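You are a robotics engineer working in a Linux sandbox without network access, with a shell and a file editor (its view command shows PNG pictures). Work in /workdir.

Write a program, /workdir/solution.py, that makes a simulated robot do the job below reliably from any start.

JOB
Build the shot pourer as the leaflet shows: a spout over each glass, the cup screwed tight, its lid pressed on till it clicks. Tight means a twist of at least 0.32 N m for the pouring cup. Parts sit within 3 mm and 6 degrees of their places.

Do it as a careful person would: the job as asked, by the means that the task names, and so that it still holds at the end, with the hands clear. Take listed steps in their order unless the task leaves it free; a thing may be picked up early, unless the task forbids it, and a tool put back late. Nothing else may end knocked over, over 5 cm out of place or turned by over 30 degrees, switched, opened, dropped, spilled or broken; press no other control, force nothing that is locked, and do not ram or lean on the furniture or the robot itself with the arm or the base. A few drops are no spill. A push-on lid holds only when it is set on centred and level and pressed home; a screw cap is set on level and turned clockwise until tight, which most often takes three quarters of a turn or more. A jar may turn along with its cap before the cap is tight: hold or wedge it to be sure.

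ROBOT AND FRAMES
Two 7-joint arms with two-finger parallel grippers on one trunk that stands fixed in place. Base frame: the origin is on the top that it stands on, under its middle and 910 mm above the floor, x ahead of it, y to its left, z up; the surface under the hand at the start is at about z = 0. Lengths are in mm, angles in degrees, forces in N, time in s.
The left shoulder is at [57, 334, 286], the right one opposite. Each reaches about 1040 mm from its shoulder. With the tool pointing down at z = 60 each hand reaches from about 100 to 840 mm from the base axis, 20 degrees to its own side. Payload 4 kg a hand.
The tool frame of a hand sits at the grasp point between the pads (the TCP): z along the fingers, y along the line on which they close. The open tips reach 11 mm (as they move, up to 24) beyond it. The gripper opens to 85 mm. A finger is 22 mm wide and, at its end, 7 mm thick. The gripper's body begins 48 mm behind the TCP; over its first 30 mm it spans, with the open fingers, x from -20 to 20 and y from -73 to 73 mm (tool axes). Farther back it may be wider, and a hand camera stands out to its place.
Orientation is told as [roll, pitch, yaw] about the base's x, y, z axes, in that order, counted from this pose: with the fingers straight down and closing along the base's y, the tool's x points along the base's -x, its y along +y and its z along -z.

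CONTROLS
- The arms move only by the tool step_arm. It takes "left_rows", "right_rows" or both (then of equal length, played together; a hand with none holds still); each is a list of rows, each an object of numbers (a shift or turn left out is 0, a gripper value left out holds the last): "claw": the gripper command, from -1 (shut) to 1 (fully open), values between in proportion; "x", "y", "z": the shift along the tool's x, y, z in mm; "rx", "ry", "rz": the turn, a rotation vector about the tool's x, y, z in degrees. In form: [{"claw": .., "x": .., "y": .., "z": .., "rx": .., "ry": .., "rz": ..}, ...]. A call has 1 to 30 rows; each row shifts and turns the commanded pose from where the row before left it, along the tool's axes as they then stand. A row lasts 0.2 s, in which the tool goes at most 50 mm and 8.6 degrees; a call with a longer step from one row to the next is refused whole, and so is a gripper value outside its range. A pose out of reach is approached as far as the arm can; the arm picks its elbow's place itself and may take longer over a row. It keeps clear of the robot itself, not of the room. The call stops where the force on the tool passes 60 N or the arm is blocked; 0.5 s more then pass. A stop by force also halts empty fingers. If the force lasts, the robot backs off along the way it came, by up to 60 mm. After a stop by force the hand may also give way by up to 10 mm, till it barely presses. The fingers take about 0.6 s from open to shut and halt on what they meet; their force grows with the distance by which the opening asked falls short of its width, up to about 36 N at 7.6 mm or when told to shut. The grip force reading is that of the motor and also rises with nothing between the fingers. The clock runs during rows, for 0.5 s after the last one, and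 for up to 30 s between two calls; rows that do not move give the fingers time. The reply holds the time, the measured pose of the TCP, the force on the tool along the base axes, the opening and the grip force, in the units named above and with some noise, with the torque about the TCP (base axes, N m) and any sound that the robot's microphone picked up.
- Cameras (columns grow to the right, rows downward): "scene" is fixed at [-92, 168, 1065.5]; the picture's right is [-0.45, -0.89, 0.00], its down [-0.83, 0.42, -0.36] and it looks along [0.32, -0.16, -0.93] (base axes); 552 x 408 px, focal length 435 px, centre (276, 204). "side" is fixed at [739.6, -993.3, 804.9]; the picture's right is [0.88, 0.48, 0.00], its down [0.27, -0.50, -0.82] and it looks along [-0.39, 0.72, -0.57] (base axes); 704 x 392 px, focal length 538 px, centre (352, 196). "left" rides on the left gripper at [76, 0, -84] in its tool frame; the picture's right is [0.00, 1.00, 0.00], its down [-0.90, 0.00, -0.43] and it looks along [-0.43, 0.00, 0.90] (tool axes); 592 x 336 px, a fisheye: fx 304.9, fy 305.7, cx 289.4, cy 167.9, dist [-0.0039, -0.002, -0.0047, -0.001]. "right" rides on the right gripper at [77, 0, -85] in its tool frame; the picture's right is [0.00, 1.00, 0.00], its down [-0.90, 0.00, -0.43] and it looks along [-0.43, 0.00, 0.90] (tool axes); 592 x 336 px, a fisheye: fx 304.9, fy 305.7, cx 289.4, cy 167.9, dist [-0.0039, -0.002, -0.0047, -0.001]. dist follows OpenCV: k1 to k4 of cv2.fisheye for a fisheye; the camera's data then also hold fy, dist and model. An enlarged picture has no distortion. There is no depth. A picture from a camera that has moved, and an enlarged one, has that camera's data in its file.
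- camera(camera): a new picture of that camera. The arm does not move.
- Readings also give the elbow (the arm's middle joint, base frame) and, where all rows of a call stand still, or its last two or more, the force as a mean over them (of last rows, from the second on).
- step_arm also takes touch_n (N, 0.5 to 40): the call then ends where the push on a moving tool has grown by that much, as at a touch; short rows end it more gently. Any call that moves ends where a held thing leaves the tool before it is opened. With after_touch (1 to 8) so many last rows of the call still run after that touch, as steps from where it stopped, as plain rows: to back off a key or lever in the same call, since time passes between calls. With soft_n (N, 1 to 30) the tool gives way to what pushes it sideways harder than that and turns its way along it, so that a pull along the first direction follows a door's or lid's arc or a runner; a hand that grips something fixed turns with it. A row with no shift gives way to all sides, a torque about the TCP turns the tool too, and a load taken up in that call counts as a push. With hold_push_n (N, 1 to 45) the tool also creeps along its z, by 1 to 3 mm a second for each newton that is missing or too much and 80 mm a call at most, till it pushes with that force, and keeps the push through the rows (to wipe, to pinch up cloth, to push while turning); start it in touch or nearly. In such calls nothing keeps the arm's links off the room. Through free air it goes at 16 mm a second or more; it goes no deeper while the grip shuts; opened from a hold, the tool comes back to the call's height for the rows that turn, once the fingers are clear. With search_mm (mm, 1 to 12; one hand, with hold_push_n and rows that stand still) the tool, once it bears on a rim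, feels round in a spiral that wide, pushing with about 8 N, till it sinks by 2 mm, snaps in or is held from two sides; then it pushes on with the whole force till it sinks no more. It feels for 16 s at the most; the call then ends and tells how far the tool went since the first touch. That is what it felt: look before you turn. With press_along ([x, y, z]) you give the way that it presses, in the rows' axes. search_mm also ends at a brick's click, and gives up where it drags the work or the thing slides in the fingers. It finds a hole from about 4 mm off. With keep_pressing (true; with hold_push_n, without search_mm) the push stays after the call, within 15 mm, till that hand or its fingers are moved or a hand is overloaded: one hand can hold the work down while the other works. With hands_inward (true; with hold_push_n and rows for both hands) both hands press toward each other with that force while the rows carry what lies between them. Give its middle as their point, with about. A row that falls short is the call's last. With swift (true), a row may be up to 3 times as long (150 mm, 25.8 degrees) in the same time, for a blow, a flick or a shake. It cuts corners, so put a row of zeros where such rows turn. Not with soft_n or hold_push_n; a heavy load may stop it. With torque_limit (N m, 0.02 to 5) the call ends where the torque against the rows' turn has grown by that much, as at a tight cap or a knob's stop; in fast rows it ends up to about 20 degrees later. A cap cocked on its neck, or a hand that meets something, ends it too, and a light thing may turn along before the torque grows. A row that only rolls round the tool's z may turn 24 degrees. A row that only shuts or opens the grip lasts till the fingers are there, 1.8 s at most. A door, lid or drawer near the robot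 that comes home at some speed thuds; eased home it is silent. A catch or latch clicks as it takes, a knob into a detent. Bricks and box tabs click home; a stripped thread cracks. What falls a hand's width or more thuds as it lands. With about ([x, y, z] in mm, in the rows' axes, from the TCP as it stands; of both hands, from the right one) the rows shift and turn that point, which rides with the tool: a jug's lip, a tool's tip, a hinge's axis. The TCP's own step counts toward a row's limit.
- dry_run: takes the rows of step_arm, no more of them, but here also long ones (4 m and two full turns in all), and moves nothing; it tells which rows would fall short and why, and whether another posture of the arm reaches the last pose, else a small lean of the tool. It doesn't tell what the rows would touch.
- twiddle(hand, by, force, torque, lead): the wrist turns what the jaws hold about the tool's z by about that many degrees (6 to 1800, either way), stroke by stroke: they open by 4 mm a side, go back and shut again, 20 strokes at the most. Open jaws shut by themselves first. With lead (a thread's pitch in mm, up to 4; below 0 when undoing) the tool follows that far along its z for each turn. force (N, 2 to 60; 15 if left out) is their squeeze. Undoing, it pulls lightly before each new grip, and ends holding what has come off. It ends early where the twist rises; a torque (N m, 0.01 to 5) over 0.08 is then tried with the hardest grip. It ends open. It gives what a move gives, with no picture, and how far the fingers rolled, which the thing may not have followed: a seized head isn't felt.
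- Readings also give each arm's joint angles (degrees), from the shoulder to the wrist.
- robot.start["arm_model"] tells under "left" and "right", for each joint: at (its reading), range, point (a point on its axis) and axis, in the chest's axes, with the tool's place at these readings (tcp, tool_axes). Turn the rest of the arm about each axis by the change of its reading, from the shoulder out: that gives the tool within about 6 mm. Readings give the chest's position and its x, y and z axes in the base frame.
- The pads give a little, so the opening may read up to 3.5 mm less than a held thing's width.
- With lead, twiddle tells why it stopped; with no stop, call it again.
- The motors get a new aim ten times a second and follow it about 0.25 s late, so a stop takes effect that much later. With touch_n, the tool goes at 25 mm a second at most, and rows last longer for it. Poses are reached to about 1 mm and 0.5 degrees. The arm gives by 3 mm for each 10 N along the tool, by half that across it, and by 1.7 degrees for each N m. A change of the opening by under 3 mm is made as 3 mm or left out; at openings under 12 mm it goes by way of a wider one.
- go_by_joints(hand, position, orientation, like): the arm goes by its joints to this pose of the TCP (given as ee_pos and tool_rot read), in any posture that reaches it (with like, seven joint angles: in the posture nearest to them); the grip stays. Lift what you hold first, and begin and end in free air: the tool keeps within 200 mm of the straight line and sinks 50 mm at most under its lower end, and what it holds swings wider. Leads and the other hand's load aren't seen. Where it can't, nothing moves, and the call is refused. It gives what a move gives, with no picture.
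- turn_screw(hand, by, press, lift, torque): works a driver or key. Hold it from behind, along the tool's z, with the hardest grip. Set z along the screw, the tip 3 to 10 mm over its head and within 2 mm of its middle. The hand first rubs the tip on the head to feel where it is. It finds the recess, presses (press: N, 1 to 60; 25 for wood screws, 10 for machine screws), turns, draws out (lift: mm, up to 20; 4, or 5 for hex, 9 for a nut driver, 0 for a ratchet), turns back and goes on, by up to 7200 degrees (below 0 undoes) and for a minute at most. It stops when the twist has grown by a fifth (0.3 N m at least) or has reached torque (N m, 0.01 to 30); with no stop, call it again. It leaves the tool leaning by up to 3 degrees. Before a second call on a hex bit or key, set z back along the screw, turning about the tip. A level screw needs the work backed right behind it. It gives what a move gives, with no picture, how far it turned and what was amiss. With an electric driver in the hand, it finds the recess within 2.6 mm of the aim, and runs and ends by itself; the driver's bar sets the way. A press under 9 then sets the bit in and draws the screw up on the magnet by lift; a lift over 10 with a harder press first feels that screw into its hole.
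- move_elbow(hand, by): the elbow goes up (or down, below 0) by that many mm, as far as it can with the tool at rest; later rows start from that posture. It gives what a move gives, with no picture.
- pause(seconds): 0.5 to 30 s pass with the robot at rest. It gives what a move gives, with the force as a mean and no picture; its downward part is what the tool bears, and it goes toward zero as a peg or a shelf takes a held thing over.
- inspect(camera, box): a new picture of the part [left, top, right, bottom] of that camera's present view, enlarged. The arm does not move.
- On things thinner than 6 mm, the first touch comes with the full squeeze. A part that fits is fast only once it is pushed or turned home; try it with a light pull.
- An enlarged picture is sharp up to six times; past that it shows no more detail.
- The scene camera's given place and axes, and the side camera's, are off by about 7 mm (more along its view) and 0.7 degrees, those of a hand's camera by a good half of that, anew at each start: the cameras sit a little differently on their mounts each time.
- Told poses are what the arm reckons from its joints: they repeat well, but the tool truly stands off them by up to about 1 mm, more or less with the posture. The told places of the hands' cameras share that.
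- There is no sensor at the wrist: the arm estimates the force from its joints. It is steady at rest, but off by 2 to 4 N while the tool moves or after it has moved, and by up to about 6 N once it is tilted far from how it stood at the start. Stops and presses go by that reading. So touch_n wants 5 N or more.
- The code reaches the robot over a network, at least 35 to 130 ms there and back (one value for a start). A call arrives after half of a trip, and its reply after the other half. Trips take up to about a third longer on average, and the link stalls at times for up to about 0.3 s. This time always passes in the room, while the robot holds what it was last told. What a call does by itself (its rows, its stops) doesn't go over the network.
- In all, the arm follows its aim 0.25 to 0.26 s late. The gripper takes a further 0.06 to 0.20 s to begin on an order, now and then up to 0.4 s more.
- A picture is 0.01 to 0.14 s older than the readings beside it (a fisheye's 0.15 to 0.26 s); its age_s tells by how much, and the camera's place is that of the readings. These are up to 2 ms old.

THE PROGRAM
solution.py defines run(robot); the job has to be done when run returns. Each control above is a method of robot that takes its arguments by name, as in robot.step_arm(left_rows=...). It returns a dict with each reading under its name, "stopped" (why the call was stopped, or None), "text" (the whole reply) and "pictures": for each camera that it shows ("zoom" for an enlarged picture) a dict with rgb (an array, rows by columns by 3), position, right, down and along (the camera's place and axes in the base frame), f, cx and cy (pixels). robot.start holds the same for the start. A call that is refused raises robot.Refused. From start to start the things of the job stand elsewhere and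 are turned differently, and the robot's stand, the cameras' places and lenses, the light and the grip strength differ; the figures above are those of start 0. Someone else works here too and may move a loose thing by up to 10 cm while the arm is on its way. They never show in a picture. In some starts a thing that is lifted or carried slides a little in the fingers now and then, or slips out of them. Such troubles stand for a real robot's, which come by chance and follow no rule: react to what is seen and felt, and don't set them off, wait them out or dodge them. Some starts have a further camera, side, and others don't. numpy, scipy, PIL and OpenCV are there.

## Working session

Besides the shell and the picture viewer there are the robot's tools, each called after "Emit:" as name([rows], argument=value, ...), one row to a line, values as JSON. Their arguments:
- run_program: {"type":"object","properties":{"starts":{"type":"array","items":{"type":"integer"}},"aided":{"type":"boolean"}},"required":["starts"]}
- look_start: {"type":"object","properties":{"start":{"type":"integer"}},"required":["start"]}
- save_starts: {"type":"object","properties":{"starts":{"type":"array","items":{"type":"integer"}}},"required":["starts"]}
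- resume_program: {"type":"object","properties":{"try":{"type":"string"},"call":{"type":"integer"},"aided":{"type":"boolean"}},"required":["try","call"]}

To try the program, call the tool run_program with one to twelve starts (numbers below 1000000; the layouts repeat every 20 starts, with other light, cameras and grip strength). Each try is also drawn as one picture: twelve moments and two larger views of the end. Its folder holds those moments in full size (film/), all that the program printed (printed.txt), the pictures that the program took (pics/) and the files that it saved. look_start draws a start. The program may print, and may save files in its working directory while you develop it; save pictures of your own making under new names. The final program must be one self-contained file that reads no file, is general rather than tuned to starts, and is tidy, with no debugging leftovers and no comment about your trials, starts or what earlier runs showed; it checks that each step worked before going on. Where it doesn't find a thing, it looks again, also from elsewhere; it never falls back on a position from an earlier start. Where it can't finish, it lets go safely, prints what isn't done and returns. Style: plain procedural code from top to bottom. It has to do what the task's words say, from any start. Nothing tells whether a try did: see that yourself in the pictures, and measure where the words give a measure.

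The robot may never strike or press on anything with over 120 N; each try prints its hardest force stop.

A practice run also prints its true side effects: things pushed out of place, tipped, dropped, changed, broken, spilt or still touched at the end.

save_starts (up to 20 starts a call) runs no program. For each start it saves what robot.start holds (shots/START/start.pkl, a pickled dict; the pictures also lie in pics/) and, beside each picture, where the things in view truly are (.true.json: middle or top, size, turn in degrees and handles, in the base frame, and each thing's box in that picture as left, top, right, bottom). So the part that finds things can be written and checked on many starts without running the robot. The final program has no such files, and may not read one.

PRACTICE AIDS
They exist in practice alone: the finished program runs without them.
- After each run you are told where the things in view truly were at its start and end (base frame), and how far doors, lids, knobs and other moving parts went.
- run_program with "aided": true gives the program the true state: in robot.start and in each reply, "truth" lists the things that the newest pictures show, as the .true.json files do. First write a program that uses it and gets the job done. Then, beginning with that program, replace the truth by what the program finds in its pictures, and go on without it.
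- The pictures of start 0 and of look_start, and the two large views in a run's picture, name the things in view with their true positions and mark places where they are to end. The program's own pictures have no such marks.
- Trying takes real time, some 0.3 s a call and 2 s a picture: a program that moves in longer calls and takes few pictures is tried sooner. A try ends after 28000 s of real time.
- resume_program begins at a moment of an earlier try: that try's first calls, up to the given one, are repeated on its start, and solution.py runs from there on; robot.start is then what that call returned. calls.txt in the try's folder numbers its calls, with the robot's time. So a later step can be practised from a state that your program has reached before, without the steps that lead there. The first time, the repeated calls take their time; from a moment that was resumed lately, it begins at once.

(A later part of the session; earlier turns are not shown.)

Emit:
run_program(starts=[120,121,122,123,124,125,127,130,131,134,135,137])

```text
start 120: the program ran to its end; ended at 884 s after 570 calls; force stops 0; side effects: none; picture: runs/029_start120/film.png
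truly, at the start (base frame, mm): marble base middle [339.0, 20.0, 29.0], turned -90.0 degrees; walnut column middle [530.0, 349.0, 47.0], turned 139.0 degrees; brass hub middle [304.0, 395.0, 35.0], turned -90.0 degrees; shot glass middle [172.0, 137.0, 37.0], turned 107.0 degrees; copper spout middle [169.0, 0.0, 15.0], turned 31.0 degrees; shot glass middle [279.0, 211.0, 37.0], turned 107.0 degrees; copper spout middle [290.0, -376.0, 19.0], turned -40.0 degrees; shot glass middle [407.0, 406.0, 37.0], turned -109.0 degrees; copper spout middle [179.0, -156.0, 19.0], turned -51.0 degrees; shot glass middle [533.0, 287.0, 37.0], turned -101.0 degrees; copper spout middle [194.0, -317.0, 19.0], turned 101.0 degrees; shot glass middle [355.0, 196.0, 37.0], turned -79.0 degrees; copper spout middle [294.0, -205.0, 19.0], turned -157.0 degrees; shot glass middle [455.0, 282.0, 37.0], turned -156.0 degrees; copper spout middle [368.0, -375.0, 19.0], turned -123.0 degrees; pouring cup middle [430.0, -196.0, 57.0], turned 82.0 degrees
truly, at the end (base frame, mm): marble base middle [340.0, 20.0, 29.0], turned -90.0 degrees; walnut column middle [340.0, 20.0, 66.0], turned 148.0 degrees; brass hub middle [340.0, 20.0, 113.0], turned -90.0 degrees; shot glass middle [255.0, 69.0, 57.0], turned 167.0 degrees; copper spout middle [280.0, -14.0, 118.0], turned -150.0 degrees; shot glass middle [426.0, 68.0, 57.0], turned -164.0 degrees; copper spout middle [281.0, 54.0, 118.0], turned 151.0 degrees; shot glass middle [341.0, 118.0, 57.0], turned 72.0 degrees; copper spout middle [399.0, 54.0, 118.0], turned 31.0 degrees; shot glass middle [341.0, -79.0, 57.0], turned -102.0 degrees; copper spout middle [340.0, 88.0, 118.0], turned 90.0 degrees; shot glass middle [426.0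, -30.0, 57.0], turned 28.0 degrees; copper spout middle [399.0, -14.0, 118.0], turned -29.0 degrees; shot glass middle [254.0, -29.0, 57.0], turned 8.0 degrees; copper spout middle [339.0, -48.0, 118.0], turned -90.0 degrees; pouring cup middle [340.0, 20.0, 176.0], turned 96.0 degrees
The shot pourer is built.

start 121: the program ran to its end; ended at 1068 s after 690 calls; force stops 0; side effects: none; picture: runs/029_start121/film.png
truly, at the start (base frame, mm): marble base middle [339.0, 70.0, 29.0], turned -90.0 degrees; walnut column middle [485.0, 247.0, 47.0], turned -113.0 degrees; brass hub middle [304.0, 445.0, 35.0], turned -90.0 degrees; shot glass middle [178.0, 260.0, 37.0], turned 28.0 degrees; copper spout middle [175.0, -258.0, 15.0], turned -3.0 degrees; shot glass middle [269.0, 244.0, 37.0], turned -8.0 degrees; copper spout middle [157.0, -67.0, 16.0], turned 131.0 degrees; shot glass middle [332.0, 236.0, 37.0], turned 2.0 degrees; copper spout middle [150.0, 24.0, 7.0], turned -85.0 degrees; shot glass middle [334.0, 329.0, 37.0], turned -90.0 degrees; copper spout middle [209.0, -152.0, 19.0], turned -47.0 degrees; shot glass middle [416.0, 398.0, 37.0], turned 170.0 degrees; copper spout middle [288.0, -139.0, 19.0], turned 149.0 degrees; shot glass middle [499.0, 333.0, 37.0], turned -147.0 degrees; copper spout middle [295.0, -329.0, 19.0], turned -116.0 degrees; pouring cup middle [519.0, -223.0, 57.0], turned -84.0 degrees
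truly, at the end (base frame, mm): marble base middle [340.0, 70.0, 29.0], turned -90.0 degrees; walnut column middle [340.0, 70.0, 66.0], turned -152.0 degrees; brass hub middle [340.0, 70.0, 113.0], turned -150.0 degrees; shot glass middle [340.0, 168.0, 57.0], turned -92.0 degrees; copper spout middle [281.0, 36.0, 118.0], turned -150.0 degrees; shot glass middle [255.0, 119.0, 57.0], turned 51.0 degrees; copper spout middle [399.0, 36.0, 118.0], turned -30.0 degrees; shot glass middle [424.0, 118.0, 57.0], turned 61.0 degrees; copper spout middle [340.0, 138.0, 118.0], turned 90.0 degrees; shot glass middle [339.0, -29.0, 57.0], turned 150.0 degrees; copper spout middle [399.0, 104.0, 118.0], turned 30.0 degrees; shot glass middle [424.0, 22.0, 57.0], turned -101.0 degrees; copper spout middle [339.0, 2.0, 118.0], turned -90.0 degrees; shot glass middle [255.0, 22.0, 57.0], turned -176.0 degrees; copper spout middle [281.0, 104.0, 118.0], turned 150.0 degrees; pouring cup middle [340.0, 70.0, 176.0], turned -99.0 degrees
Trouble with the spout: the left hand did not get where it was sent (stopped in row 6 (left hand): the held thing left the tool; the commanded pose is now the measured one)
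Trouble with the spout: the right hand did not get where it was sent (stopped in row 4 (right hand): the held thing left the tool; the commanded pose is now the measured one)
The shot pourer is built.

start 122: the program ran to its end; ended at 886 s after 559 calls; force stops 0; side effects: none; picture: runs/029_start122/film.png
truly, at the start (base frame, mm): marble base middle [339.0, 20.0, 29.0], turned -90.0 degrees; walnut column middle [512.0, 305.0, 47.0], turned 77.0 degrees; brass hub middle [298.0, 413.0, 35.0], turned 83.0 degrees; shot glass middle [198.0, 235.0, 37.0], turned 32.0 degrees; copper spout middle [135.0, 58.0, 15.0], turned 163.0 degrees; shot glass middle [99.0, 155.0, 28.0], turned -39.0 degrees; copper spout middle [161.0, -184.0, 15.0], turned 63.0 degrees; shot glass middle [315.0, 212.0, 37.0], turned -13.0 degrees; copper spout middle [276.0, -281.0, 19.0], turned 122.0 degrees; shot glass middle [453.0, 346.0, 37.0], turned 167.0 degrees; copper spout middle [204.0, -282.0, 19.0], turned 56.0 degrees; shot glass middle [374.0, 301.0, 37.0], turned -1.0 degrees; copper spout middle [510.0, -294.0, 19.0], turned -2.0 degrees; shot glass middle [493.0, 412.0, 37.0], turned -81.0 degrees; copper spout middle [342.0, -261.0, 19.0], turned 85.0 degrees; pouring cup middle [450.0, -205.0, 57.0], turned -90.0 degrees
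truly, at the end (base frame, mm): marble base middle [339.0, 20.0, 29.0], turned -90.0 degrees; walnut column middle [340.0, 20.0, 66.0], turned 88.0 degrees; brass hub middle [340.0, 20.0, 113.0], turned 29.0 degrees; shot glass middle [339.0, 120.0, 57.0], turned -28.0 degrees; copper spout middle [338.0, -48.0, 118.0], turned -91.0 degrees; shot glass middle [254.0, 70.0, 57.0], turned 21.0 degrees; copper spout middle [399.0, 54.0, 118.0], turned 30.0 degrees; shot glass middle [425.0, -29.0, 57.0], turned -74.0 degrees; copper spout middle [340.0, 88.0, 118.0], turned 90.0 degrees; shot glass middle [255.0, -30.0, 57.0], turned 3.0 degrees; copper spout middle [280.0, -13.0, 118.0], turned -150.0 degrees; shot glass middle [425.0, 71.0, 57.0], turned 150.0 degrees; copper spout middle [281.0, 55.0, 118.0], turned 150.0 degrees; shot glass middle [340.0, -78.0, 57.0], turned -51.0 degrees; copper spout middle [398.0, -14.0, 118.0], turned -30.0 degrees; pouring cup middle [339.0, 20.0, 176.0], turned -106.0 degrees
The shot pourer is built.

start 123: the program ran to its end; ended at 1163 s after 779 calls; force stops 0; side effects: none; picture: runs/029_start123/film.png
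truly, at the start (base frame, mm): marble base middle [339.0, -30.0, 29.0], turned -90.0 degrees; walnut column middle [400.0, 387.0, 47.0], turned 75.0 degrees; brass hub middle [304.0, 345.0, 35.0], turned -90.0 degrees; shot glass middle [171.0, -51.0, 37.0], turned -116.0 degrees; copper spout middle [107.0, -169.0, 10.0], turned -107.0 degrees; shot glass middle [97.0, 191.0, 19.0], turned 104.0 degrees; copper spout middle [241.0, -227.0, 19.0], turned 1.0 degrees; shot glass middle [422.0, 222.0, 37.0], turned 139.0 degrees; copper spout middle [172.0, -335.0, 13.0], turned -20.0 degrees; shot glass middle [405.0, 311.0, 37.0], turned -86.0 degrees; copper spout middle [280.0, -443.0, 19.0], turned -85.0 degrees; shot glass middle [438.0, 150.0, 37.0], turned -90.0 degrees; copper spout middle [403.0, -453.0, 19.0], turned -41.0 degrees; shot glass middle [526.0, 290.0, 37.0], turned -140.0 degrees; copper spout middle [526.0, -385.0, 19.0], turned -51.0 degrees; pouring cup middle [449.0, -255.0, 57.0], turned -90.0 degrees
truly, at the end (base frame, mm): marble base middle [340.0, -30.0, 29.0], turned -90.0 degrees; walnut column middle [340.0, -30.0, 66.0], turned -32.0 degrees; brass hub middle [340.0, -30.0, 113.0], turned -90.0 degrees; shot glass middle [340.0, -129.0, 57.0], turned -12.0 degrees; copper spout middle [281.0, -63.0, 118.0], turned -150.0 degrees; shot glass middle [341.0, 69.0, 57.0], turned 60.0 degrees; copper spout middle [281.0, 5.0, 118.0], turned 149.0 degrees; shot glass middle [426.0, -80.0, 57.0], turned -116.0 degrees; copper spout middle [339.0, -98.0, 118.0], turned -90.0 degrees; shot glass middle [255.0, 20.0, 57.0], turned 114.0 degrees; copper spout middle [399.0, 4.0, 118.0], turned 30.0 degrees; shot glass middle [426.0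, 19.0, 57.0], turned 58.0 degrees; copper spout middle [341.0, 38.0, 118.0], turned 90.0 degrees; shot glass middle [255.0, -79.0, 57.0], turned 32.0 degrees; copper spout middle [399.0, -64.0, 118.0], turned -30.0 degrees; pouring cup middle [340.0, -29.0, 176.0], turned -103.0 degrees
Trouble with the glass: the left hand has no way to its work
Trouble with the glass: the right hand has no way to its work
Trouble with the spout: the right hand did not get where it was sent (None)
The shot pourer is built.

start 124: the program ran to its end; ended at 965 s after 624 calls; force stops 0; side effects: none; picture: runs/029_start124/film.png
truly, at the start (base frame, mm): marble base middle [339.0, 70.0, 29.0], turned -90.0 degrees; walnut column middle [475.0, 318.0, 47.0], turned 154.0 degrees; brass hub middle [339.0, 383.0, 35.0], turned -83.0 degrees; shot glass middle [276.0, 253.0, 37.0], turned -94.0 degrees; copper spout middle [172.0, -241.0, 16.0], turned -128.0 degrees; shot glass middle [183.0, 336.0, 37.0], turned -117.0 degrees; copper spout middle [235.0, -174.0, 19.0], turned 84.0 degrees; shot glass middle [334.0, 253.0, 37.0], turned -90.0 degrees; copper spout middle [173.0, 106.0, 19.0], turned 67.0 degrees; shot glass middle [407.0, 518.0, 37.0], turned -5.0 degrees; copper spout middle [130.0, -136.0, 7.0], turned 129.0 degrees; shot glass middle [414.0, 253.0, 37.0], turned -90.0 degrees; copper spout middle [430.0, -367.0, 19.0], turned 2.0 degrees; shot glass middle [480.0, 390.0, 37.0], turned -141.0 degrees; copper spout middle [322.0, -151.0, 19.0], turned -172.0 degrees; pouring cup middle [450.0, -155.0, 57.0], turned -90.0 degrees
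truly, at the end (base frame, mm): marble base middle [339.0, 70.0, 29.0], turned -90.0 degrees; walnut column middle [339.0, 70.0, 66.0], turned 149.0 degrees; brass hub middle [339.0, 70.0, 113.0], turned -29.0 degrees; shot glass middle [254.0, 119.0, 57.0], turned -33.0 degrees; copper spout middle [280.0, 103.0, 118.0], turned 152.0 degrees; shot glass middle [338.0, 167.0, 57.0], turned 18.0 degrees; copper spout middle [281.0, 35.0, 118.0], turned -148.0 degrees; shot glass middle [424.0, 22.0, 57.0], turned -134.0 degrees; copper spout middle [338.0, 138.0, 118.0], turned 91.0 degrees; shot glass middle [340.0, -28.0, 57.0], turned -6.0 degrees; copper spout middle [397.0, 106.0, 118.0], turned 32.0 degrees; shot glass middle [424.0, 119.0, 57.0], turned 1.0 degrees; copper spout middle [399.0, 37.0, 118.0], turned -28.0 degrees; shot glass middle [255.0, 21.0, 57.0], turned 100.0 degrees; copper spout middle [340.0, 2.0, 118.0], turned -89.0 degrees; pouring cup middle [339.0, 70.0, 176.0], turned -101.0 degrees
Trouble with the glass: the right hand has no way to its work
The shot pourer is built.

start 125: the program ran to its end; ended at 943 s after 594 calls; force stops 0; side effects: none; picture: runs/029_start125/film.png
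truly, at the start (base frame, mm): marble base middle [339.0, 20.0, 29.0], turned -90.0 degrees; walnut column middle [440.0, 457.0, 47.0], turned -70.0 degrees; brass hub middle [304.0, 395.0, 35.0], turned -90.0 degrees; shot glass middle [179.0, 284.0, 37.0], turned -67.0 degrees; copper spout middle [177.0, -207.0, 19.0], turned 76.0 degrees; shot glass middle [96.0, 22.0, 28.0], turned -174.0 degrees; copper spout middle [260.0, -166.0, 19.0], turned -176.0 degrees; shot glass middle [370.0, 216.0, 37.0], turned -78.0 degrees; copper spout middle [155.0, -344.0, 16.0], turned -142.0 degrees; shot glass middle [452.0, 210.0, 37.0], turned 159.0 degrees; copper spout middle [177.0, -26.0, 19.0], turned 65.0 degrees; shot glass middle [499.0, 327.0, 37.0], turned -53.0 degrees; copper spout middle [312.0, -247.0, 19.0], turned 162.0 degrees; shot glass middle [397.0, 294.0, 37.0], turned 77.0 degrees; copper spout middle [456.0, -163.0, 19.0], turned 35.0 degrees; pouring cup middle [535.0, -313.0, 57.0], turned -95.0 degrees
truly, at the end (base frame, mm): marble base middle [339.0, 20.0, 29.0], turned -90.0 degrees; walnut column middle [339.0, 20.0, 66.0], turned -92.0 degrees; brass hub middle [339.0, 20.0, 113.0], turned -151.0 degrees; shot glass middle [255.0, 68.0, 57.0], turned 69.0 degrees; copper spout middle [399.0, 53.0, 118.0], turned 30.0 degrees; shot glass middle [339.0, 117.0, 57.0], turned -99.0 degrees; copper spout middle [338.0, -48.0, 118.0], turned -91.0 degrees; shot glass middle [423.0, 69.0, 57.0], turned 103.0 degrees; copper spout middle [281.0, 55.0, 118.0], turned 150.0 degrees; shot glass middle [254.0, -28.0, 57.0], turned -22.0 degrees; copper spout middle [341.0, 88.0, 118.0], turned 89.0 degrees; shot glass middle [339.0, -77.0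, 57.0], turned -113.0 degrees; copper spout middle [279.0, -13.0, 118.0], turned -151.0 degrees; shot glass middle [424.0, -29.0, 57.0], turned 136.0 degrees; copper spout middle [398.0, -15.0, 118.0], turned -31.0 degrees; pouring cup middle [339.0, 20.0, 176.0], turned -52.0 degrees
Trouble with the glass: the fingers met something on their way
The shot pourer is built.

start 127: the program ran to its end; ended at 1132 s after 732 calls; force stops 0; side effects: none; picture: runs/029_start127/film.png
truly, at the start (base frame, mm): marble base middle [331.0, -42.0, 29.0], turned 87.0 degrees; walnut column middle [346.0, 140.0, 47.0], turned 87.0 degrees; brass hub middle [341.0, 351.0, 35.0], turned 3.0 degrees; shot glass middle [230.0, 268.0, 37.0], turned 137.0 degrees; copper spout middle [145.0, -30.0, 7.0], turned 70.0 degrees; shot glass middle [97.0, 200.0, 19.0], turned -89.0 degrees; copper spout middle [200.0, -389.0, 19.0], turned 101.0 degrees; shot glass middle [427.0, 150.0, 37.0], turned -112.0 degrees; copper spout middle [258.0, -422.0, 19.0], turned 64.0 degrees; shot glass middle [334.0, 229.0, 37.0], turned -90.0 degrees; copper spout middle [145.0, -281.0, 7.0], turned 99.0 degrees; shot glass middle [520.0, 289.0, 37.0], turned 176.0 degrees; copper spout middle [347.0, -232.0, 19.0], turned -176.0 degrees; shot glass middle [467.0, 386.0, 37.0], turned 67.0 degrees; copper spout middle [332.0, -460.0, 16.0], turned -99.0 degrees; pouring cup middle [450.0, -255.0, 57.0], turned -90.0 degrees
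truly, at the end (base frame, mm): marble base middle [331.0, -42.0, 29.0], turned 87.0 degrees; walnut column middle [331.0, -42.0, 66.0], turned 85.0 degrees; brass hub middle [331.0, -42.0, 113.0], turned -93.0 degrees; shot glass middle [336.0, 54.0, 57.0], turned 134.0 degrees; copper spout middle [270.0, -72.0, 118.0], turned -153.0 degrees; shot glass middle [325.0, -140.0, 57.0], turned 14.0 degrees; copper spout middle [392.0, -12.0, 118.0], turned 27.0 degrees; shot glass middle [243.0, -87.0, 57.0], turned 65.0 degrees; copper spout middle [274.0, -5.0, 118.0], turned 147.0 degrees; shot glass middle [417.0, 2.0, 57.0], turned 87.0 degrees; copper spout middle [388.0, -79.0, 118.0], turned -33.0 degrees; shot glass middle [412.0, -95.0, 57.0], turned -83.0 degrees; copper spout middle [327.0, -110.0, 118.0], turned -93.0 degrees; shot glass middle [247.0, 11.0, 57.0], turned -115.0 degrees; copper spout middle [335.0, 26.0, 118.0], turned 87.0 degrees; pouring cup middle [331.0, -42.0, 176.0], turned -123.0 degrees
The shot pourer is built.

start 130: the program ran to its end; ended at 1070 s after 660 calls; force stops 0; side effects: none; picture: runs/029_start130/film.png
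truly, at the start (base frame, mm): marble base middle [340.0, -80.0, 29.0], turned -90.0 degrees; walnut column middle [429.0, 220.0, 47.0], turned 151.0 degrees; brass hub middle [304.0, 335.0, 35.0], turned -67.0 degrees; shot glass middle [206.0, 81.0, 37.0], turned -91.0 degrees; copper spout middle [256.0, -494.0, 19.0], turned -96.0 degrees; shot glass middle [246.0, 140.0, 37.0], turned 85.0 degrees; copper spout middle [172.0, -286.0, 15.0], turned 30.0 degrees; shot glass middle [334.0, 103.0, 37.0], turned -90.0 degrees; copper spout middle [169.0, -424.0, 16.0], turned 148.0 degrees; shot glass middle [363.0, 194.0, 37.0], turned 75.0 degrees; copper spout middle [307.0, -276.0, 19.0], turned 10.0 degrees; shot glass middle [442.0, 108.0, 37.0], turned -42.0 degrees; copper spout middle [492.0, -85.0, 19.0], turned 88.0 degrees; shot glass middle [513.0, 221.0, 37.0], turned 62.0 degrees; copper spout middle [319.0, -500.0, 19.0], turned -44.0 degrees; pouring cup middle [450.0, -305.0, 57.0], turned -90.0 degrees
truly, at the end (base frame, mm): marble base middle [340.0, -80.0, 29.0], turned -90.0 degrees; walnut column middle [340.0, -80.0, 66.0], turned -152.0 degrees; brass hub middle [340.0, -80.0, 113.0], turned -31.0 degrees; shot glass middle [339.0, 17.0, 57.0], turned -90.0 degrees; copper spout middle [339.0, -148.0, 118.0], turned -91.0 degrees; shot glass middle [338.0, -178.0, 57.0], turned -94.0 degrees; copper spout middle [280.0, -113.0, 118.0], turned -151.0 degrees; shot glass middle [254.0, -129.0, 57.0], turned -74.0 degrees; copper spout middle [399.0, -47.0, 118.0], turned 29.0 degrees; shot glass middle [424.0, -31.0, 57.0], turned -165.0 degrees; copper spout middle [281.0, -46.0, 118.0], turned 149.0 degrees; shot glass middle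 [424.0, -130.0, 57.0], turned 78.0 degrees; copper spout middle [341.0, -12.0, 118.0], turned 89.0 degrees; shot glass middle [254.0, -31.0, 57.0], turned -179.0 degrees; copper spout middle [398.0, -115.0, 118.0], turned -31.0 degrees; pouring cup middle [340.0, -80.0, 176.0], turned 136.0 degrees
The shot pourer is built.

start 131: the program ran to its end; ended at 1145 s after 699 calls; force stops 0; side effects: none; picture: runs/029_start131/film.png
truly, at the start (base frame, mm): marble base middle [340.0, -30.0, 29.0], turned -90.0 degrees; walnut column middle [497.0, 237.0, 47.0], turned -77.0 degrees; brass hub middle [304.0, 345.0, 35.0], turned -90.0 degrees; shot glass middle [254.0, 198.0, 37.0], turned 176.0 degrees; copper spout middle [162.0, -276.0, 16.0], turned 180.0 degrees; shot glass middle [101.0, 139.0, 19.0], turned 148.0 degrees; copper spout middle [177.0, -386.0, 19.0], turned -48.0 degrees; shot glass middle [352.0, 156.0, 37.0], turned -18.0 degrees; copper spout middle [288.0, -320.0, 19.0], turned 89.0 degrees; shot glass middle [473.0, 160.0, 37.0], turned 164.0 degrees; copper spout middle [158.0, -30.0, 16.0], turned 142.0 degrees; shot glass middle [433.0, 297.0, 37.0], turned 151.0 degrees; copper spout middle [484.0, -356.0, 19.0], turned 180.0 degrees; shot glass middle [414.0, 372.0, 37.0], turned 43.0 degrees; copper spout middle [375.0, -371.0, 19.0], turned 119.0 degrees; pouring cup middle [450.0, -255.0, 57.0], turned -90.0 degrees
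truly, at the end (base frame, mm): marble base middle [340.0, -30.0, 29.0], turned -90.0 degrees; walnut column middle [340.0, -30.0, 66.0], turned -91.0 degrees; brass hub middle [340.0, -29.0, 113.0], turned -150.0 degrees; shot glass middle [340.0, 70.0, 57.0], turned 176.0 degrees; copper spout middle [399.0, 5.0, 118.0], turned 31.0 degrees; shot glass middle [341.0, -127.0, 57.0], turned -153.0 degrees; copper spout middle [281.0, -64.0, 118.0], turned -149.0 degrees; shot glass middle [425.0, -79.0, 57.0], turned -79.0 degrees; copper spout middle [340.0, 39.0, 118.0], turned 91.0 degrees; shot glass middle [425.0, 19.0, 57.0], turned -17.0 degrees; copper spout middle [399.0, -63.0, 118.0], turned -29.0 degrees; shot glass middle [255.0, 20.0, 57.0], turned 75.0 degrees; copper spout middle [281.0, 5.0, 118.0], turned 151.0 degrees; shot glass middle [255.0, -79.0, 57.0], turned -77.0 degrees; copper spout middle [340.0, -98.0, 118.0], turned -89.0 degrees; pouring cup middle [340.0, -29.0, 176.0], turned 136.0 degrees
Trouble with the glass: the left hand has no way to its work
Trouble with the glass: the right hand has no way to its work
Trouble with the glass: the left hand has no way to its work
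The shot pourer is built.

start 134: the program ran to its end; ended at 1081 s after 653 calls; force stops 0; side effects: none; picture: runs/029_start134/film.png
truly, at the start (base frame, mm): marble base middle [356.0, -73.0, 29.0], turned 98.0 degrees; walnut column middle [405.0, 250.0, 47.0], turned -120.0 degrees; brass hub middle [389.0, 351.0, 35.0], turned 6.0 degrees; shot glass middle [270.0, 225.0, 37.0], turned 117.0 degrees; copper spout middle [168.0, -202.0, 16.0], turned -143.0 degrees; shot glass middle [98.0, 100.0, 19.0], turned 84.0 degrees; copper spout middle [202.0, -458.0, 19.0], turned -123.0 degrees; shot glass middle [342.0, 144.0, 37.0], turned 8.0 degrees; copper spout middle [148.0, -328.0, 15.0], turned 130.0 degrees; shot glass middle [510.0, 263.0, 37.0], turned 130.0 degrees; copper spout middle [292.0, -327.0, 19.0], turned -60.0 degrees; shot glass middle [452.0, 127.0, 37.0], turned -163.0 degrees; copper spout middle [441.0, -449.0, 19.0], turned -146.0 degrees; shot glass middle [541.0, 173.0, 37.0], turned 69.0 degrees; copper spout middle [347.0, -384.0, 19.0], turned -90.0 degrees; pouring cup middle [450.0, -305.0, 57.0], turned -90.0 degrees
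truly, at the end (base frame, mm): marble base middle [356.0, -73.0, 29.0], turned 98.0 degrees; walnut column middle [356.0, -73.0, 66.0], turned 155.0 degrees; brass hub middle [356.0, -73.0, 113.0], turned 37.0 degrees; shot glass middle [344.0, 24.0, 57.0], turned 124.0 degrees; copper spout middle [410.0, -32.0, 118.0], turned 38.0 degrees; shot glass middle [369.0, -171.0, 57.0], turned 158.0 degrees; copper spout middle [418.0, -100.0, 118.0], turned -23.0 degrees; shot glass middle [265.0, -35.0, 57.0], turned 135.0 degrees; copper spout middle [301.0, -114.0, 118.0], turned -143.0 degrees; shot glass middle [446.0, -111.0, 57.0], turned -117.0 degrees; copper spout middle [348.0, -6.0, 118.0], turned 97.0 degrees; shot glass middle [434.0, -14.0, 57.0], turned -51.0 degrees; copper spout middle [364.0, -141.0, 118.0], turned -83.0 degrees; shot glass middle [278.0, -133.0, 57.0], turned 17.0 degrees; copper spout middle [293.0, -47.0, 118.0], turned 158.0 degrees; pouring cup middle [356.0, -73.0, 176.0], turned 142.0 degrees
Trouble with the glass: the right hand did not get where it was sent (None)
Trouble with the glass: none is to be seen
The shot pourer is built.

start 135: the program ran to its end; ended at 1249 s after 798 calls; force stops 0; side effects: none; picture: runs/029_start135/film.png
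truly, at the start (base frame, mm): marble base middle [340.0, -30.0, 29.0], turned -90.0 degrees; walnut column middle [299.0, 246.0, 47.0], turned -83.0 degrees; brass hub middle [298.0, 409.0, 35.0], turned -173.0 degrees; shot glass middle [201.0, 170.0, 37.0], turned 42.0 degrees; copper spout middle [262.0, -324.0, 19.0], turned -104.0 degrees; shot glass middle [99.0, 100.0, 19.0], turned -80.0 degrees; copper spout middle [286.0, -235.0, 19.0], turned 103.0 degrees; shot glass middle [370.0, 241.0, 37.0], turned 135.0 degrees; copper spout middle [135.0, -72.0, 7.0], turned -117.0 degrees; shot glass middle [506.0, 225.0, 37.0], turned -1.0 degrees; copper spout middle [265.0, -426.0, 19.0], turned -104.0 degrees; shot glass middle [522.0, 323.0, 37.0], turned -161.0 degrees; copper spout middle [382.0, 119.0, 19.0], turned 177.0 degrees; shot glass middle [449.0, 376.0, 37.0], turned -71.0 degrees; copper spout middle [359.0, -365.0, 19.0], turned -19.0 degrees; pouring cup middle [450.0, -255.0, 57.0], turned -90.0 degrees
truly, at the end (base frame, mm): marble base middle [339.0, -30.0, 29.0], turned -90.0 degrees; walnut column middle [339.0, -30.0, 66.0], turned -32.0 degrees; brass hub middle [339.0, -30.0, 113.0], turned -150.0 degrees; shot glass middle [340.0, 68.0, 57.0], turned 42.0 degrees; copper spout middle [399.0, 4.0, 118.0], turned 30.0 degrees; shot glass middle [338.0, -129.0, 57.0], turned -9.0 degrees; copper spout middle [280.0, 4.0, 118.0], turned 151.0 degrees; shot glass middle [424.0, 18.0, 57.0], turned 135.0 degrees; copper spout middle [280.0, -64.0, 118.0], turned -150.0 degrees; shot glass middle [423.0, -80.0, 57.0], turned -32.0 degrees; copper spout middle [339.0, -98.0, 118.0], turned -90.0 degrees; shot glass middle [254.0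, -79.0, 57.0], turned 78.0 degrees; copper spout middle [340.0, 38.0, 118.0], turned 90.0 degrees; shot glass middle [254.0, 18.0, 57.0], turned -160.0 degrees; copper spout middle [398.0, -64.0, 118.0], turned -30.0 degrees; pouring cup middle [339.0, -30.0, 176.0], turned -147.0 degrees
Trouble with the glass: the right hand did not get where it was sent (stopped in row 5 (right hand): the held thing left the tool; the commanded pose is now the measured one)
Trouble with the glass: the right hand did not get where it was sent (None)
Trouble with the spout: the right hand did not get where it was sent (stopped in row 8 (right hand): the held thing left the tool; the commanded pose is now the measured one)
The shot pourer is built.

start 137: the program ran to its end; ended at 1001 s after 665 calls; force stops 0; side effects: none; picture: runs/029_start137/film.png
truly, at the start (base frame, mm): marble base middle [339.0, 20.0, 29.0], turned -90.0 degrees; walnut column middle [533.0, 362.0, 47.0], turned -135.0 degrees; brass hub middle [370.0, 490.0, 30.0], turned -24.0 degrees; shot glass middle [37.0, 137.0, 28.0], turned -2.0 degrees; copper spout middle [154.0, -83.0, 10.0], turned 89.0 degrees; shot glass middle [228.0, 336.0, 37.0], turned -165.0 degrees; copper spout middle [201.0, -376.0, 19.0], turned -118.0 degrees; shot glass middle [334.0, 203.0, 37.0], turned -90.0 degrees; copper spout middle [147.0, 44.0, 7.0], turned -88.0 degrees; shot glass middle [420.0, 312.0, 37.0], turned 138.0 degrees; copper spout middle [163.0, -177.0, 15.0], turned -62.0 degrees; shot glass middle [344.0, 355.0, 37.0], turned 4.0 degrees; copper spout middle [339.0, -211.0, 19.0], turned -32.0 degrees; shot glass middle [477.0, 242.0, 37.0], turned 173.0 degrees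; copper spout middle [333.0, -420.0, 16.0], turned -128.0 degrees; pouring cup middle [450.0, -205.0, 57.0], turned -90.0 degrees
truly, at the end (base frame, mm): marble base middle [340.0, 20.0, 29.0], turned -90.0 degrees; walnut column middle [340.0, 20.0, 66.0], turned -92.0 degrees; brass hub middle [340.0, 20.0, 113.0], turned -90.0 degrees; shot glass middle [254.0, 69.0, 57.0], turned 58.0 degrees; copper spout middle [340.0, 88.0, 118.0], turned 90.0 degrees; shot glass middle [340.0, 120.0, 57.0], turned 149.0 degrees; copper spout middle [399.0, 55.0, 118.0], turned 31.0 degrees; shot glass middle [425.0, 70.0, 57.0], turned 90.0 degrees; copper spout middle [281.0, 54.0, 118.0], turned 151.0 degrees; shot glass middle [341.0, -79.0, 57.0], turned -177.0 degrees; copper spout middle [399.0, -13.0, 118.0], turned -29.0 degrees; shot glass middle [256.0, -30.0, 57.0], turned -115.0 degrees; copper spout middle [340.0, -48.0, 118.0], turned -90.0 degrees; shot glass middle [426.0, -29.0, 57.0], turned 113.0 degrees; copper spout middle [281.0, -13.0, 118.0], turned -150.0 degrees; pouring cup middle [340.0, 20.0, 176.0], turned 136.0 degrees
The shot pourer is built.
```

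```bash
cd /workdir && python sm.py 029; ls runs/029_start120 | grep -v '^p[0-9]' ; ls runs/029_start120/film; for s in 120 121 122 123 124 125 127 130 131 134 135 137; do echo == $s; grep -E "twiddle|HEARD|SEATED (lid|cup)| centre" runs/029_start$s/trace.txt | cut -c1-260 | tail -7; done | head -60
```

```text
029_start120 878s CO HU GLx6 SPx5 asidep128 SP CU <snap> LI
029_start121 1062s CO HU GLx6 SP ![slip]p92 SPx3 asidep128 SP ![slip]p141 asidep153x3 SP CU <snap> LI
029_start122 880s CO HU GLx6 SPx5 asidep126 SP CU <snap> LI
029_start123 1163s CO HU GLx3 gl#p69 GLx2 ![glass the left hand has no way to its work]p79 ![glass the right hand has no way to its work]p87 asidep99 GL SPx4 asidep143 SP asidep156x3 ![spout the right stop (None)]p164 SP CU <snap> LI
029_start124 958s CO HU GLx5 ![glass the right hand has no way to its work]p75 GL SPx5 asidep135x3 SP CU <snap> LI
029_start125 936s CO HU GLx2 touchp52 ![glass the fingers met something on their way]p52 GLx4 SPx2 SP(p116 0.82 [1.9, 1.5, 7.5]) SP asidep129 SP asidep142 SP CU <snap> LI
029_start127 1126s CO HU GLx5 asidep78 GL SPx2 asidep106 SP asidep119 SP asidep131x3 SP asidep151x2 SP CU <snap> LI
029_start130 1064s asidep22 CO asidep34 HU GLx6 SPx3 asidep119 SP asidep131x2 SP asidep148 SP CU <snap> LI
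029_start131 1145s CO HU GLx5 ![glass the left hand has no way to its work]p74 ![glass the right hand has no way to its work]p82 ![glass the left hand has no way to its work]p90 asidep102 GL SP sp#p127 SPx2 asidep141 SP asidep153 SP asidep165 SP CU <snap> LI
029_start134 1073s CO HU GLx5 asidep78x2 ![glass the right stop (None)]p82 ![glass none is to be seen]p90 GL SPx4 asidep142 SP asidep154x2 SP CU <snap> LI
029_start135 1249s CO HU GLx5 ![slip]p76 asidep89x2 ![glass the right stop (None)]p93 GL SPx4 asidep145x2 <thud> ![slip]p152 asidep164 SP asidep176x2 SP CU <snap> LI
029_start137 995s co#p27 CO asidep33 HU GLx6 SP sp#p106x3 SPx4 asidep143x3 SP CU <snap> LI
calls.txt
film
film.png
pics
printed.txt
solution.py
texts.txt
trace.txt
00_0s.png
01_39s.png
02_64s.png
03_122s.png
04_152s.png
05_216s.png
06_272s.png
07_376s.png
08_463s.png
09_640s.png
10_767s.png
11_884s.png
== 120
767 p150   twiddle [-0.5 -0.9 90.3] [0.3, 1.5, 1.1] [-0.26, -0.02, 0.2] 69.9  {'fingers rolled': 600.0, 'strokes': 4}
822 p150   twiddle [ 1.1  0.3 90.3] [-0.4, 1.5, -0.9] [-0.3, -0.02, 0.21] 69.9 the twist at the wrist rose to the torque asked for {'fingers rolled': 491.0, 'strokes': 5}
834 p150   twiddle [ 0.8 -0.  90.3] [0.2, 0.0, 0.6] [0.0, 0.12, 0.08] 69.9 the twist at the wrist rose to the torque asked for {'fingers rolled': 2.0, 'strokes': 2}
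839 p151  centre -0.3
839 p153  SEATED cup 0.57 [ 0.4 -0.1  0.6] [341.  20. 176.] t0
874 p159 HEARD snap
878 p161  SEATED lid 0.83 [0.3 1.1 1.7] [340.  22. 234.] t2
== 121
962 p183   twiddle [-2.1  0.7 92. ] [0.5, 0.1, -0.5] [-0.17, 0.06, 0.01] 70.1  {'fingers rolled': 600.0, 'strokes': 5}
1007 p183   twiddle [-0.5  4.5 91.9] [1.6, 0.4, -0.6] [-0.11, 0.19, 0.01] 69.1 the twist at the wrist rose to the torque asked for {'fingers rolled': 492.0, 'strokes': 5}
1019 p183   twiddle [-0.3  4.6 91.9] [1.4, -0.4, -0.6] [0.07, 0.09, -0.07] 70.1 the twist at the wrist rose to the torque asked for {'fingers rolled': 11.0, 'strokes': 2}
1024 p184  centre -0.2
1024 p186  SEATED cup 0.65 [0.3 0.7 0.5] [338.  70. 176.] t0
1058 p192 HEARD snap
1062 p194  SEATED lid 0.88 [0.2 0.8 0.6] [340.  69. 234.] t0
== 122
768 p148   twiddle [-2.4  0.5 91.5] [0.7, 0.2, 0.6] [0.05, 0.07, -0.06] 70.4  {'fingers rolled': 600.0, 'strokes': 4}
824 p148   twiddle [-0.3  0.5 91.5] [-0.7, 0.1, 1.0] [-0.03, -0.17, 0.04] 70.7 the twist at the wrist rose to the torque asked for {'fingers rolled': 508.0, 'strokes': 5}
836 p148   twiddle [-0.6  0.5 91.5] [-1.2, 0.5, 1.1] [-0.03, -0.2, 0.06] 69.5 the twist at the wrist rose to the torque asked for {'fingers rolled': 2.0, 'strokes': 2}
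841 p149  centre -0.7
841 p151  SEATED cup 0.67 [0.3 0.4 0.8] [340.  22. 175.] t0
876 p157 HEARD snap
880 p159  SEATED lid 0.95 [0.  0.4 0.9] [339.  22. 233.] t1
== 123
1030 p194   twiddle [-1.1 -0.4 90.7] [0.4, -0.9, 0.9] [0.09, 0.11, -0.1] 70.4  {'fingers rolled': 600.0, 'strokes': 4}
1086 p194   twiddle [-0.  -3.5 90.7] [-0.1, -0.9, 0.6] [0.05, -0.06, 0.0] 70.7 the twist at the wrist rose to the torque asked for {'fingers rolled': 492.0, 'strokes': 5}
1098 p194   twiddle [-0.3 -3.5 90.7] [-0.1, -0.2, 0.9] [0.01, -0.1, 0.0] 69.6 the twist at the wrist rose to the torque asked for {'fingers rolled': 2.0, 'strokes': 2}
1103 p195  centre -0.7
1103 p197  SEATED cup 0.66 [0.4 0.7 0.6] [342. -30. 175.] t0
1152 p203 HEARD snap
1156 p205  SEATED lid 0.81 [0.6 0.8 0.5] [342. -29. 234.] t1
== 124
842 p165   twiddle [ 0.3 -0.3 91.1] [-1.8, 1.2, -1.5] [-0.3, -0.11, -0.21] 70.3  {'fingers rolled': 600.0, 'strokes': 4}
897 p165   twiddle [-0.6 -1.1 91.1] [-0.6, 0.4, 0.5] [0.01, -0.03, -0.15] 70.3 the twist at the wrist rose to the torque asked for {'fingers rolled': 502.0, 'strokes': 5}
909 p165   twiddle [-0.7 -1.1 91.1] [-0.7, 1.2, -0.6] [-0.32, -0.02, -0.02] 70.3 the twist at the wrist rose to the torque asked for {'fingers rolled': 8.0, 'strokes': 2}
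914 p166  centre 1.3
914 p168  SEATED cup 0.56 [0.3 0.3 0.5] [339.  70. 176.] t0
954 p174 HEARD snap
958 p176  SEATED lid 0.81 [0.5 0.3 1. ] [339.  70. 234.] t1
== 125
822 p164   twiddle [ 0.8  1.6 92. ] [0.2, 0.8, 0.4] [-0.32, -0.02, -0.04] 70.3  {'fingers rolled': 600.0, 'strokes': 4}
878 p164   twiddle [-2.2  0.1 92. ] [-0.1, 1.5, -0.2] [-0.52, 0.04, -0.08] 70.0 the twist at the wrist rose to the torque asked for {'fingers rolled': 484.0, 'strokes': 5}
890 p164   twiddle [-2.2  0.5 92. ] [0.2, 0.7, -0.9] [-0.3, 0.06, 0.03] 69.6 the twist at the wrist rose to the torque asked for {'fingers rolled': 2.0, 'strokes': 2}
895 p165  centre -0.8
895 p167  SEATED cup 0.67 [0.2 0.2 0.3] [338.  20. 176.] t0
931 p173 HEARD snap
936 p175  SEATED lid 0.83 [0.2 1.3 1.2] [338.  20. 235.] t1
== 127
1019 p177   twiddle [-2.4 -0.9 91.3] [-0.5, 0.2, -0.7] [-0.05, -0.18, 0.01] 70.4  {'fingers rolled': 600.0, 'strokes': 5}
1064 p177   twiddle [-0.7  0.9 91.3] [-1.4, -0.1, -0.7] [-0.02, -0.21, -0.07] 70.4 the twist at the wrist rose to the torque asked for {'fingers rolled': 492.0, 'strokes': 5}
1076 p177   twiddle [-0.6  1.7 91.3] [-1.1, 0.8, -2.6] [-0.17, -0.26, -0.16] 70.0 the twist at the wrist rose to the torque asked for {'fingers rolled': 11.0, 'strokes': 2}
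1082 p178  centre -0.8
1082 p180  SEATED cup 0.65 [0.3 0.6 0.3] [329. -42. 176.] t0
1122 p186 HEARD snap
1126 p188  SEATED lid 0.85 [0.4 0.8 1.7] [330. -43. 234.] t2
== 130
948 p170   twiddle [-0.9  1.  91.4] [1.1, -0.4, 1.1] [0.21, 0.43, -0.11] 70.4  {'fingers rolled': 600.0, 'strokes': 5}
1005 p170   twiddle [-1.4 -0.4 91.4] [0.5, 0.9, 1.1] [-0.01, 0.21, 0.1] 70.4 the twist at the wrist rose to the torque asked for {'fingers rolled': 512.0, 'strokes': 6}
1017 p170   twiddle [-1.6  0.  91.4] [0.1, 1.4, 0.9] [-0.18, 0.15, 0.01] 70.0 the twist at the wrist rose to the torque asked for {'fingers rolled': 11.0, 'strokes': 2}
```

View /workdir/runs/029_start135/film.png

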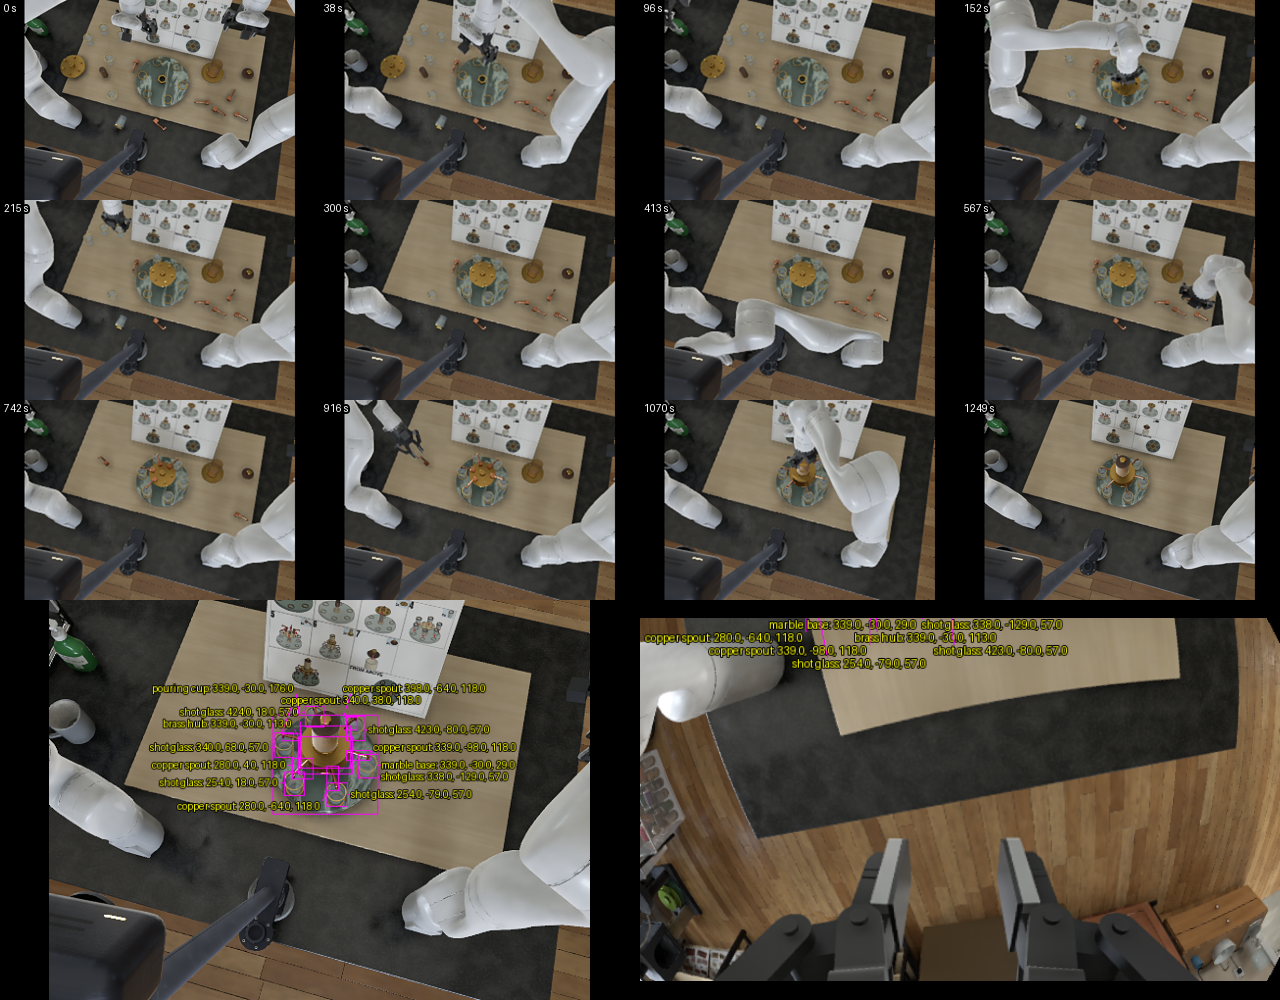

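```bash
cd /workdir && sed -n '/ p72 /,/ p103 /p' runs/029_start131/trace.txt | cut -c1-200 | uniq | head -70
```

```text
339 p72  held 0.8 [-0.1 -0.   0.1] [-0.  -0.3  0. ] [339.  70.  58.] t0
339 p72  in glass 0 [ 0.9 -0.1  0.5] right
343 p73  carrier 0.75 [ 0.1 -0.2  0.2] [ 0. -0.  0.] 0.0
343 p74  SEATED glass 0.83 [1.4 0.6 0.3] [339.  70.  58.] t0
343 p74 plan glass left 415 aside [ 68. 134.  31.] lean 42 w 44
349 p74 MISHAP glass the left hand has no way to its work 
362 p78   bit left [-6.2, -0.2, 22.2, 89.7, 0.2, 90.5, 118.5] [61.0, 336.1, 707.0]
368 p82  carrier 0.74 [-0.4  0.8  0.6] [ 0.1 -0.   0.9] 0.4
368 p82 survey [443. -29.] [('cu', 59, 450, -253, 0), ('sp', 86, 485, -353, 0), ('sp', 84, 379, -371, 0), ('sp', 87, 288, -317, 8), ('sp', 87, 175, -383, 0), ('sp', 82, 163, -275, 12), ('li', 73, 488,
368 p82 plan glass right 430 aside [ 68. 134.  32.] lean 41 w 44
368 p82   blocked right [-75. 106.  90.]
368 p82 dry right [-24. 116. 136.]  27: the arm would meet the robot's body; short by 9.0 mm and 1.0 degrees; another posture of the arm reaches the last pose)
368 p82 dry right [-24. 116. 136.]  27: the arm would meet the robot's body; short by 11.0 mm and 1.0 degrees; another posture of the arm reaches the last pose)
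368 p82 dry right [-24. 116. 136.]  26: the arm would meet the robot's body; short by 9.0 mm and 1.0 degrees; another posture of the arm reaches the last pose)
368 p82 dry right [  9. 123.  99.]  27: the arm would meet the robot's body; short by 33.0 mm and 2.0 degrees; another posture of the arm reaches the last pose)
368 p82 dry right [  9. 123.  99.]  27: the arm would meet the robot's body; short by 32.0 mm and 2.0 degrees; another posture of the arm reaches the last pose)
368 p82 dry right [  9. 123.  99.]  27: the arm would meet the robot's body; short by 31.0 mm and 2.0 degrees; another posture of the arm reaches the last pose)
368 p82 dry right [ 35. 128.  69.]  26: the arm would meet the robot's body; short by 20.0 mm and 2.0 degrees; another posture of the arm reaches the last pose)
368 p82 MISHAP glass the right hand has no way to its work 
409 p90  carrier 0.77 [ 0.6 -0.2 -0.3] [-0.3 -0.7 -0.7] 0.4
409 p90 survey [443. -29.] [('cu', 79, 450, -253, 0), ('sp', 92, 175, -382, 0), ('sp', 91, 486, -354, 7), ('sp', 85, 379, -370, 0), ('sp', 87, 287, -319, 0), ('sp', 77, 163, -274, 11), ('sp', 60, 161,
409 p90 plan glass left 488 aside [ 69. 134.  33.] lean 41 w 44
409 p90 MISHAP glass the left hand has no way to its work 
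434 p94   bit left [-5.0, -0.2, 23.4, 89.6, 0.2, 90.7, 118.2] [60.1, 336.1, 707.1]
440 p98  carrier 0.69 [0.1 0.1 0.6] [-0.2 -0.2 -0.3] 0.7
440 p98 survey [443. -29.] [('cu', 62, 450, -252, 0), ('sp', 91, 485, -354, 0), ('sp', 81, 287, -319, 0), ('sp', 83, 379, -371, 2), ('sp', 91, 175, -383, 0), ('sp', 79, 163, -274, 11), ('li', 72, 488,
440 p98 plan glass right 480 aside [ 70. 135.  33.] lean 28 w 44
462 p98   bit right [48.4, 17.2, -20.4, 99.8, 25.9, 55.1, 76.3] [145.0, -243.0, 687.9]
464 p98   bit right [78.5, 27.8, -23.6, 97.8, 41.5, 62.9, 59.9] [104.1, -140.9, 659.1]
466 p98   bit right [89.9, 32.4, -25.9, 96.6, 44.5, 68.4, 55.3] [66.0, -107.1, 643.0]
466 p99  high (0.61, 0.7) [101. 140.  19.] t83
466 p99 plan glass right 454 aside [ 71. 134.  33.] lean 27 w 44
469 p99   bit right [95.8, 43.0, -20.5, 102.0, 51.2, 56.7, 42.2] [37.1, -45.1, 595.0]
469 p100  close (0.82, 0.64) (0.72, 0.73) [101. 140.  19.] t84 [101. 140.  19.] t83
469 p100 plan glass right 451 aside [ 71. 134.  33.] lean 27 w 44
478 p100  grip 43.6 [0.5 0.2]
480 p101  held 0.65 [-0.5  0.1  1.2] [ 0.1 -0.2  1.1] [102. 139.  69.] t84
484 p101   bit right [79.2, 30.5, -22.4, 99.4, 46.4, 56.2, 55.3] [105.0, -123.1, 648.9]
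486 p101   bit right [49.1, 26.9, -21.0, 106.3, 41.2, 27.4, 60.7] [188.2, -190.7, 662.1]
487 p101   bit right [1.8, 31.7, -46.2, 112.8, 23.8, 14.4, 79.9] [276.9, -331.0, 646.1]
490 p101   elbow right [13.8, 26.6, -28.1, 113.2, -19.8, 14.2, 120.6] [242.0, -292.1, 663.0]
491 p101   bit right [-33.6, 36.2, -53.9, 120.9, -32.8, 22.4, 136.1] [259.0, -471.9, 627.8]
494 p101   elbow right [-10.8, 26.1, -19.8, 121.5, -62.1, 37.9, 162.8] [239.1, -370.0, 664.8]
497 p102  held 0.81 [-0.4  0.  -0.7] [0.1 1.1 0.9] [ 326. -225.   72.] t1
500 p102  aside [ 328. -225.    9.] 0 tool 55 0.9 True
503 p102 plan glass right -39 seat [ 328. -225.   71.] lean 0 w 44
505 p102   bit right [-41.3, 25.2, -30.8, 122.8, -27.9, 46.0, 148.7] [187.9, -450.9, 668.0]
507 p102   bit right [-18.0, 13.8, -29.7, 114.4, 1.6, 52.5, 132.3] [149.8, -366.0, 694.8]
508 p102   bit right [-13.7, 12.7, -30.4, 113.4, 7.7, 55.8, 129.8] [145.1, -357.1, 697.0]
508 p103  high (0.5, 0.79) [ 327. -225.   36.] t0
```

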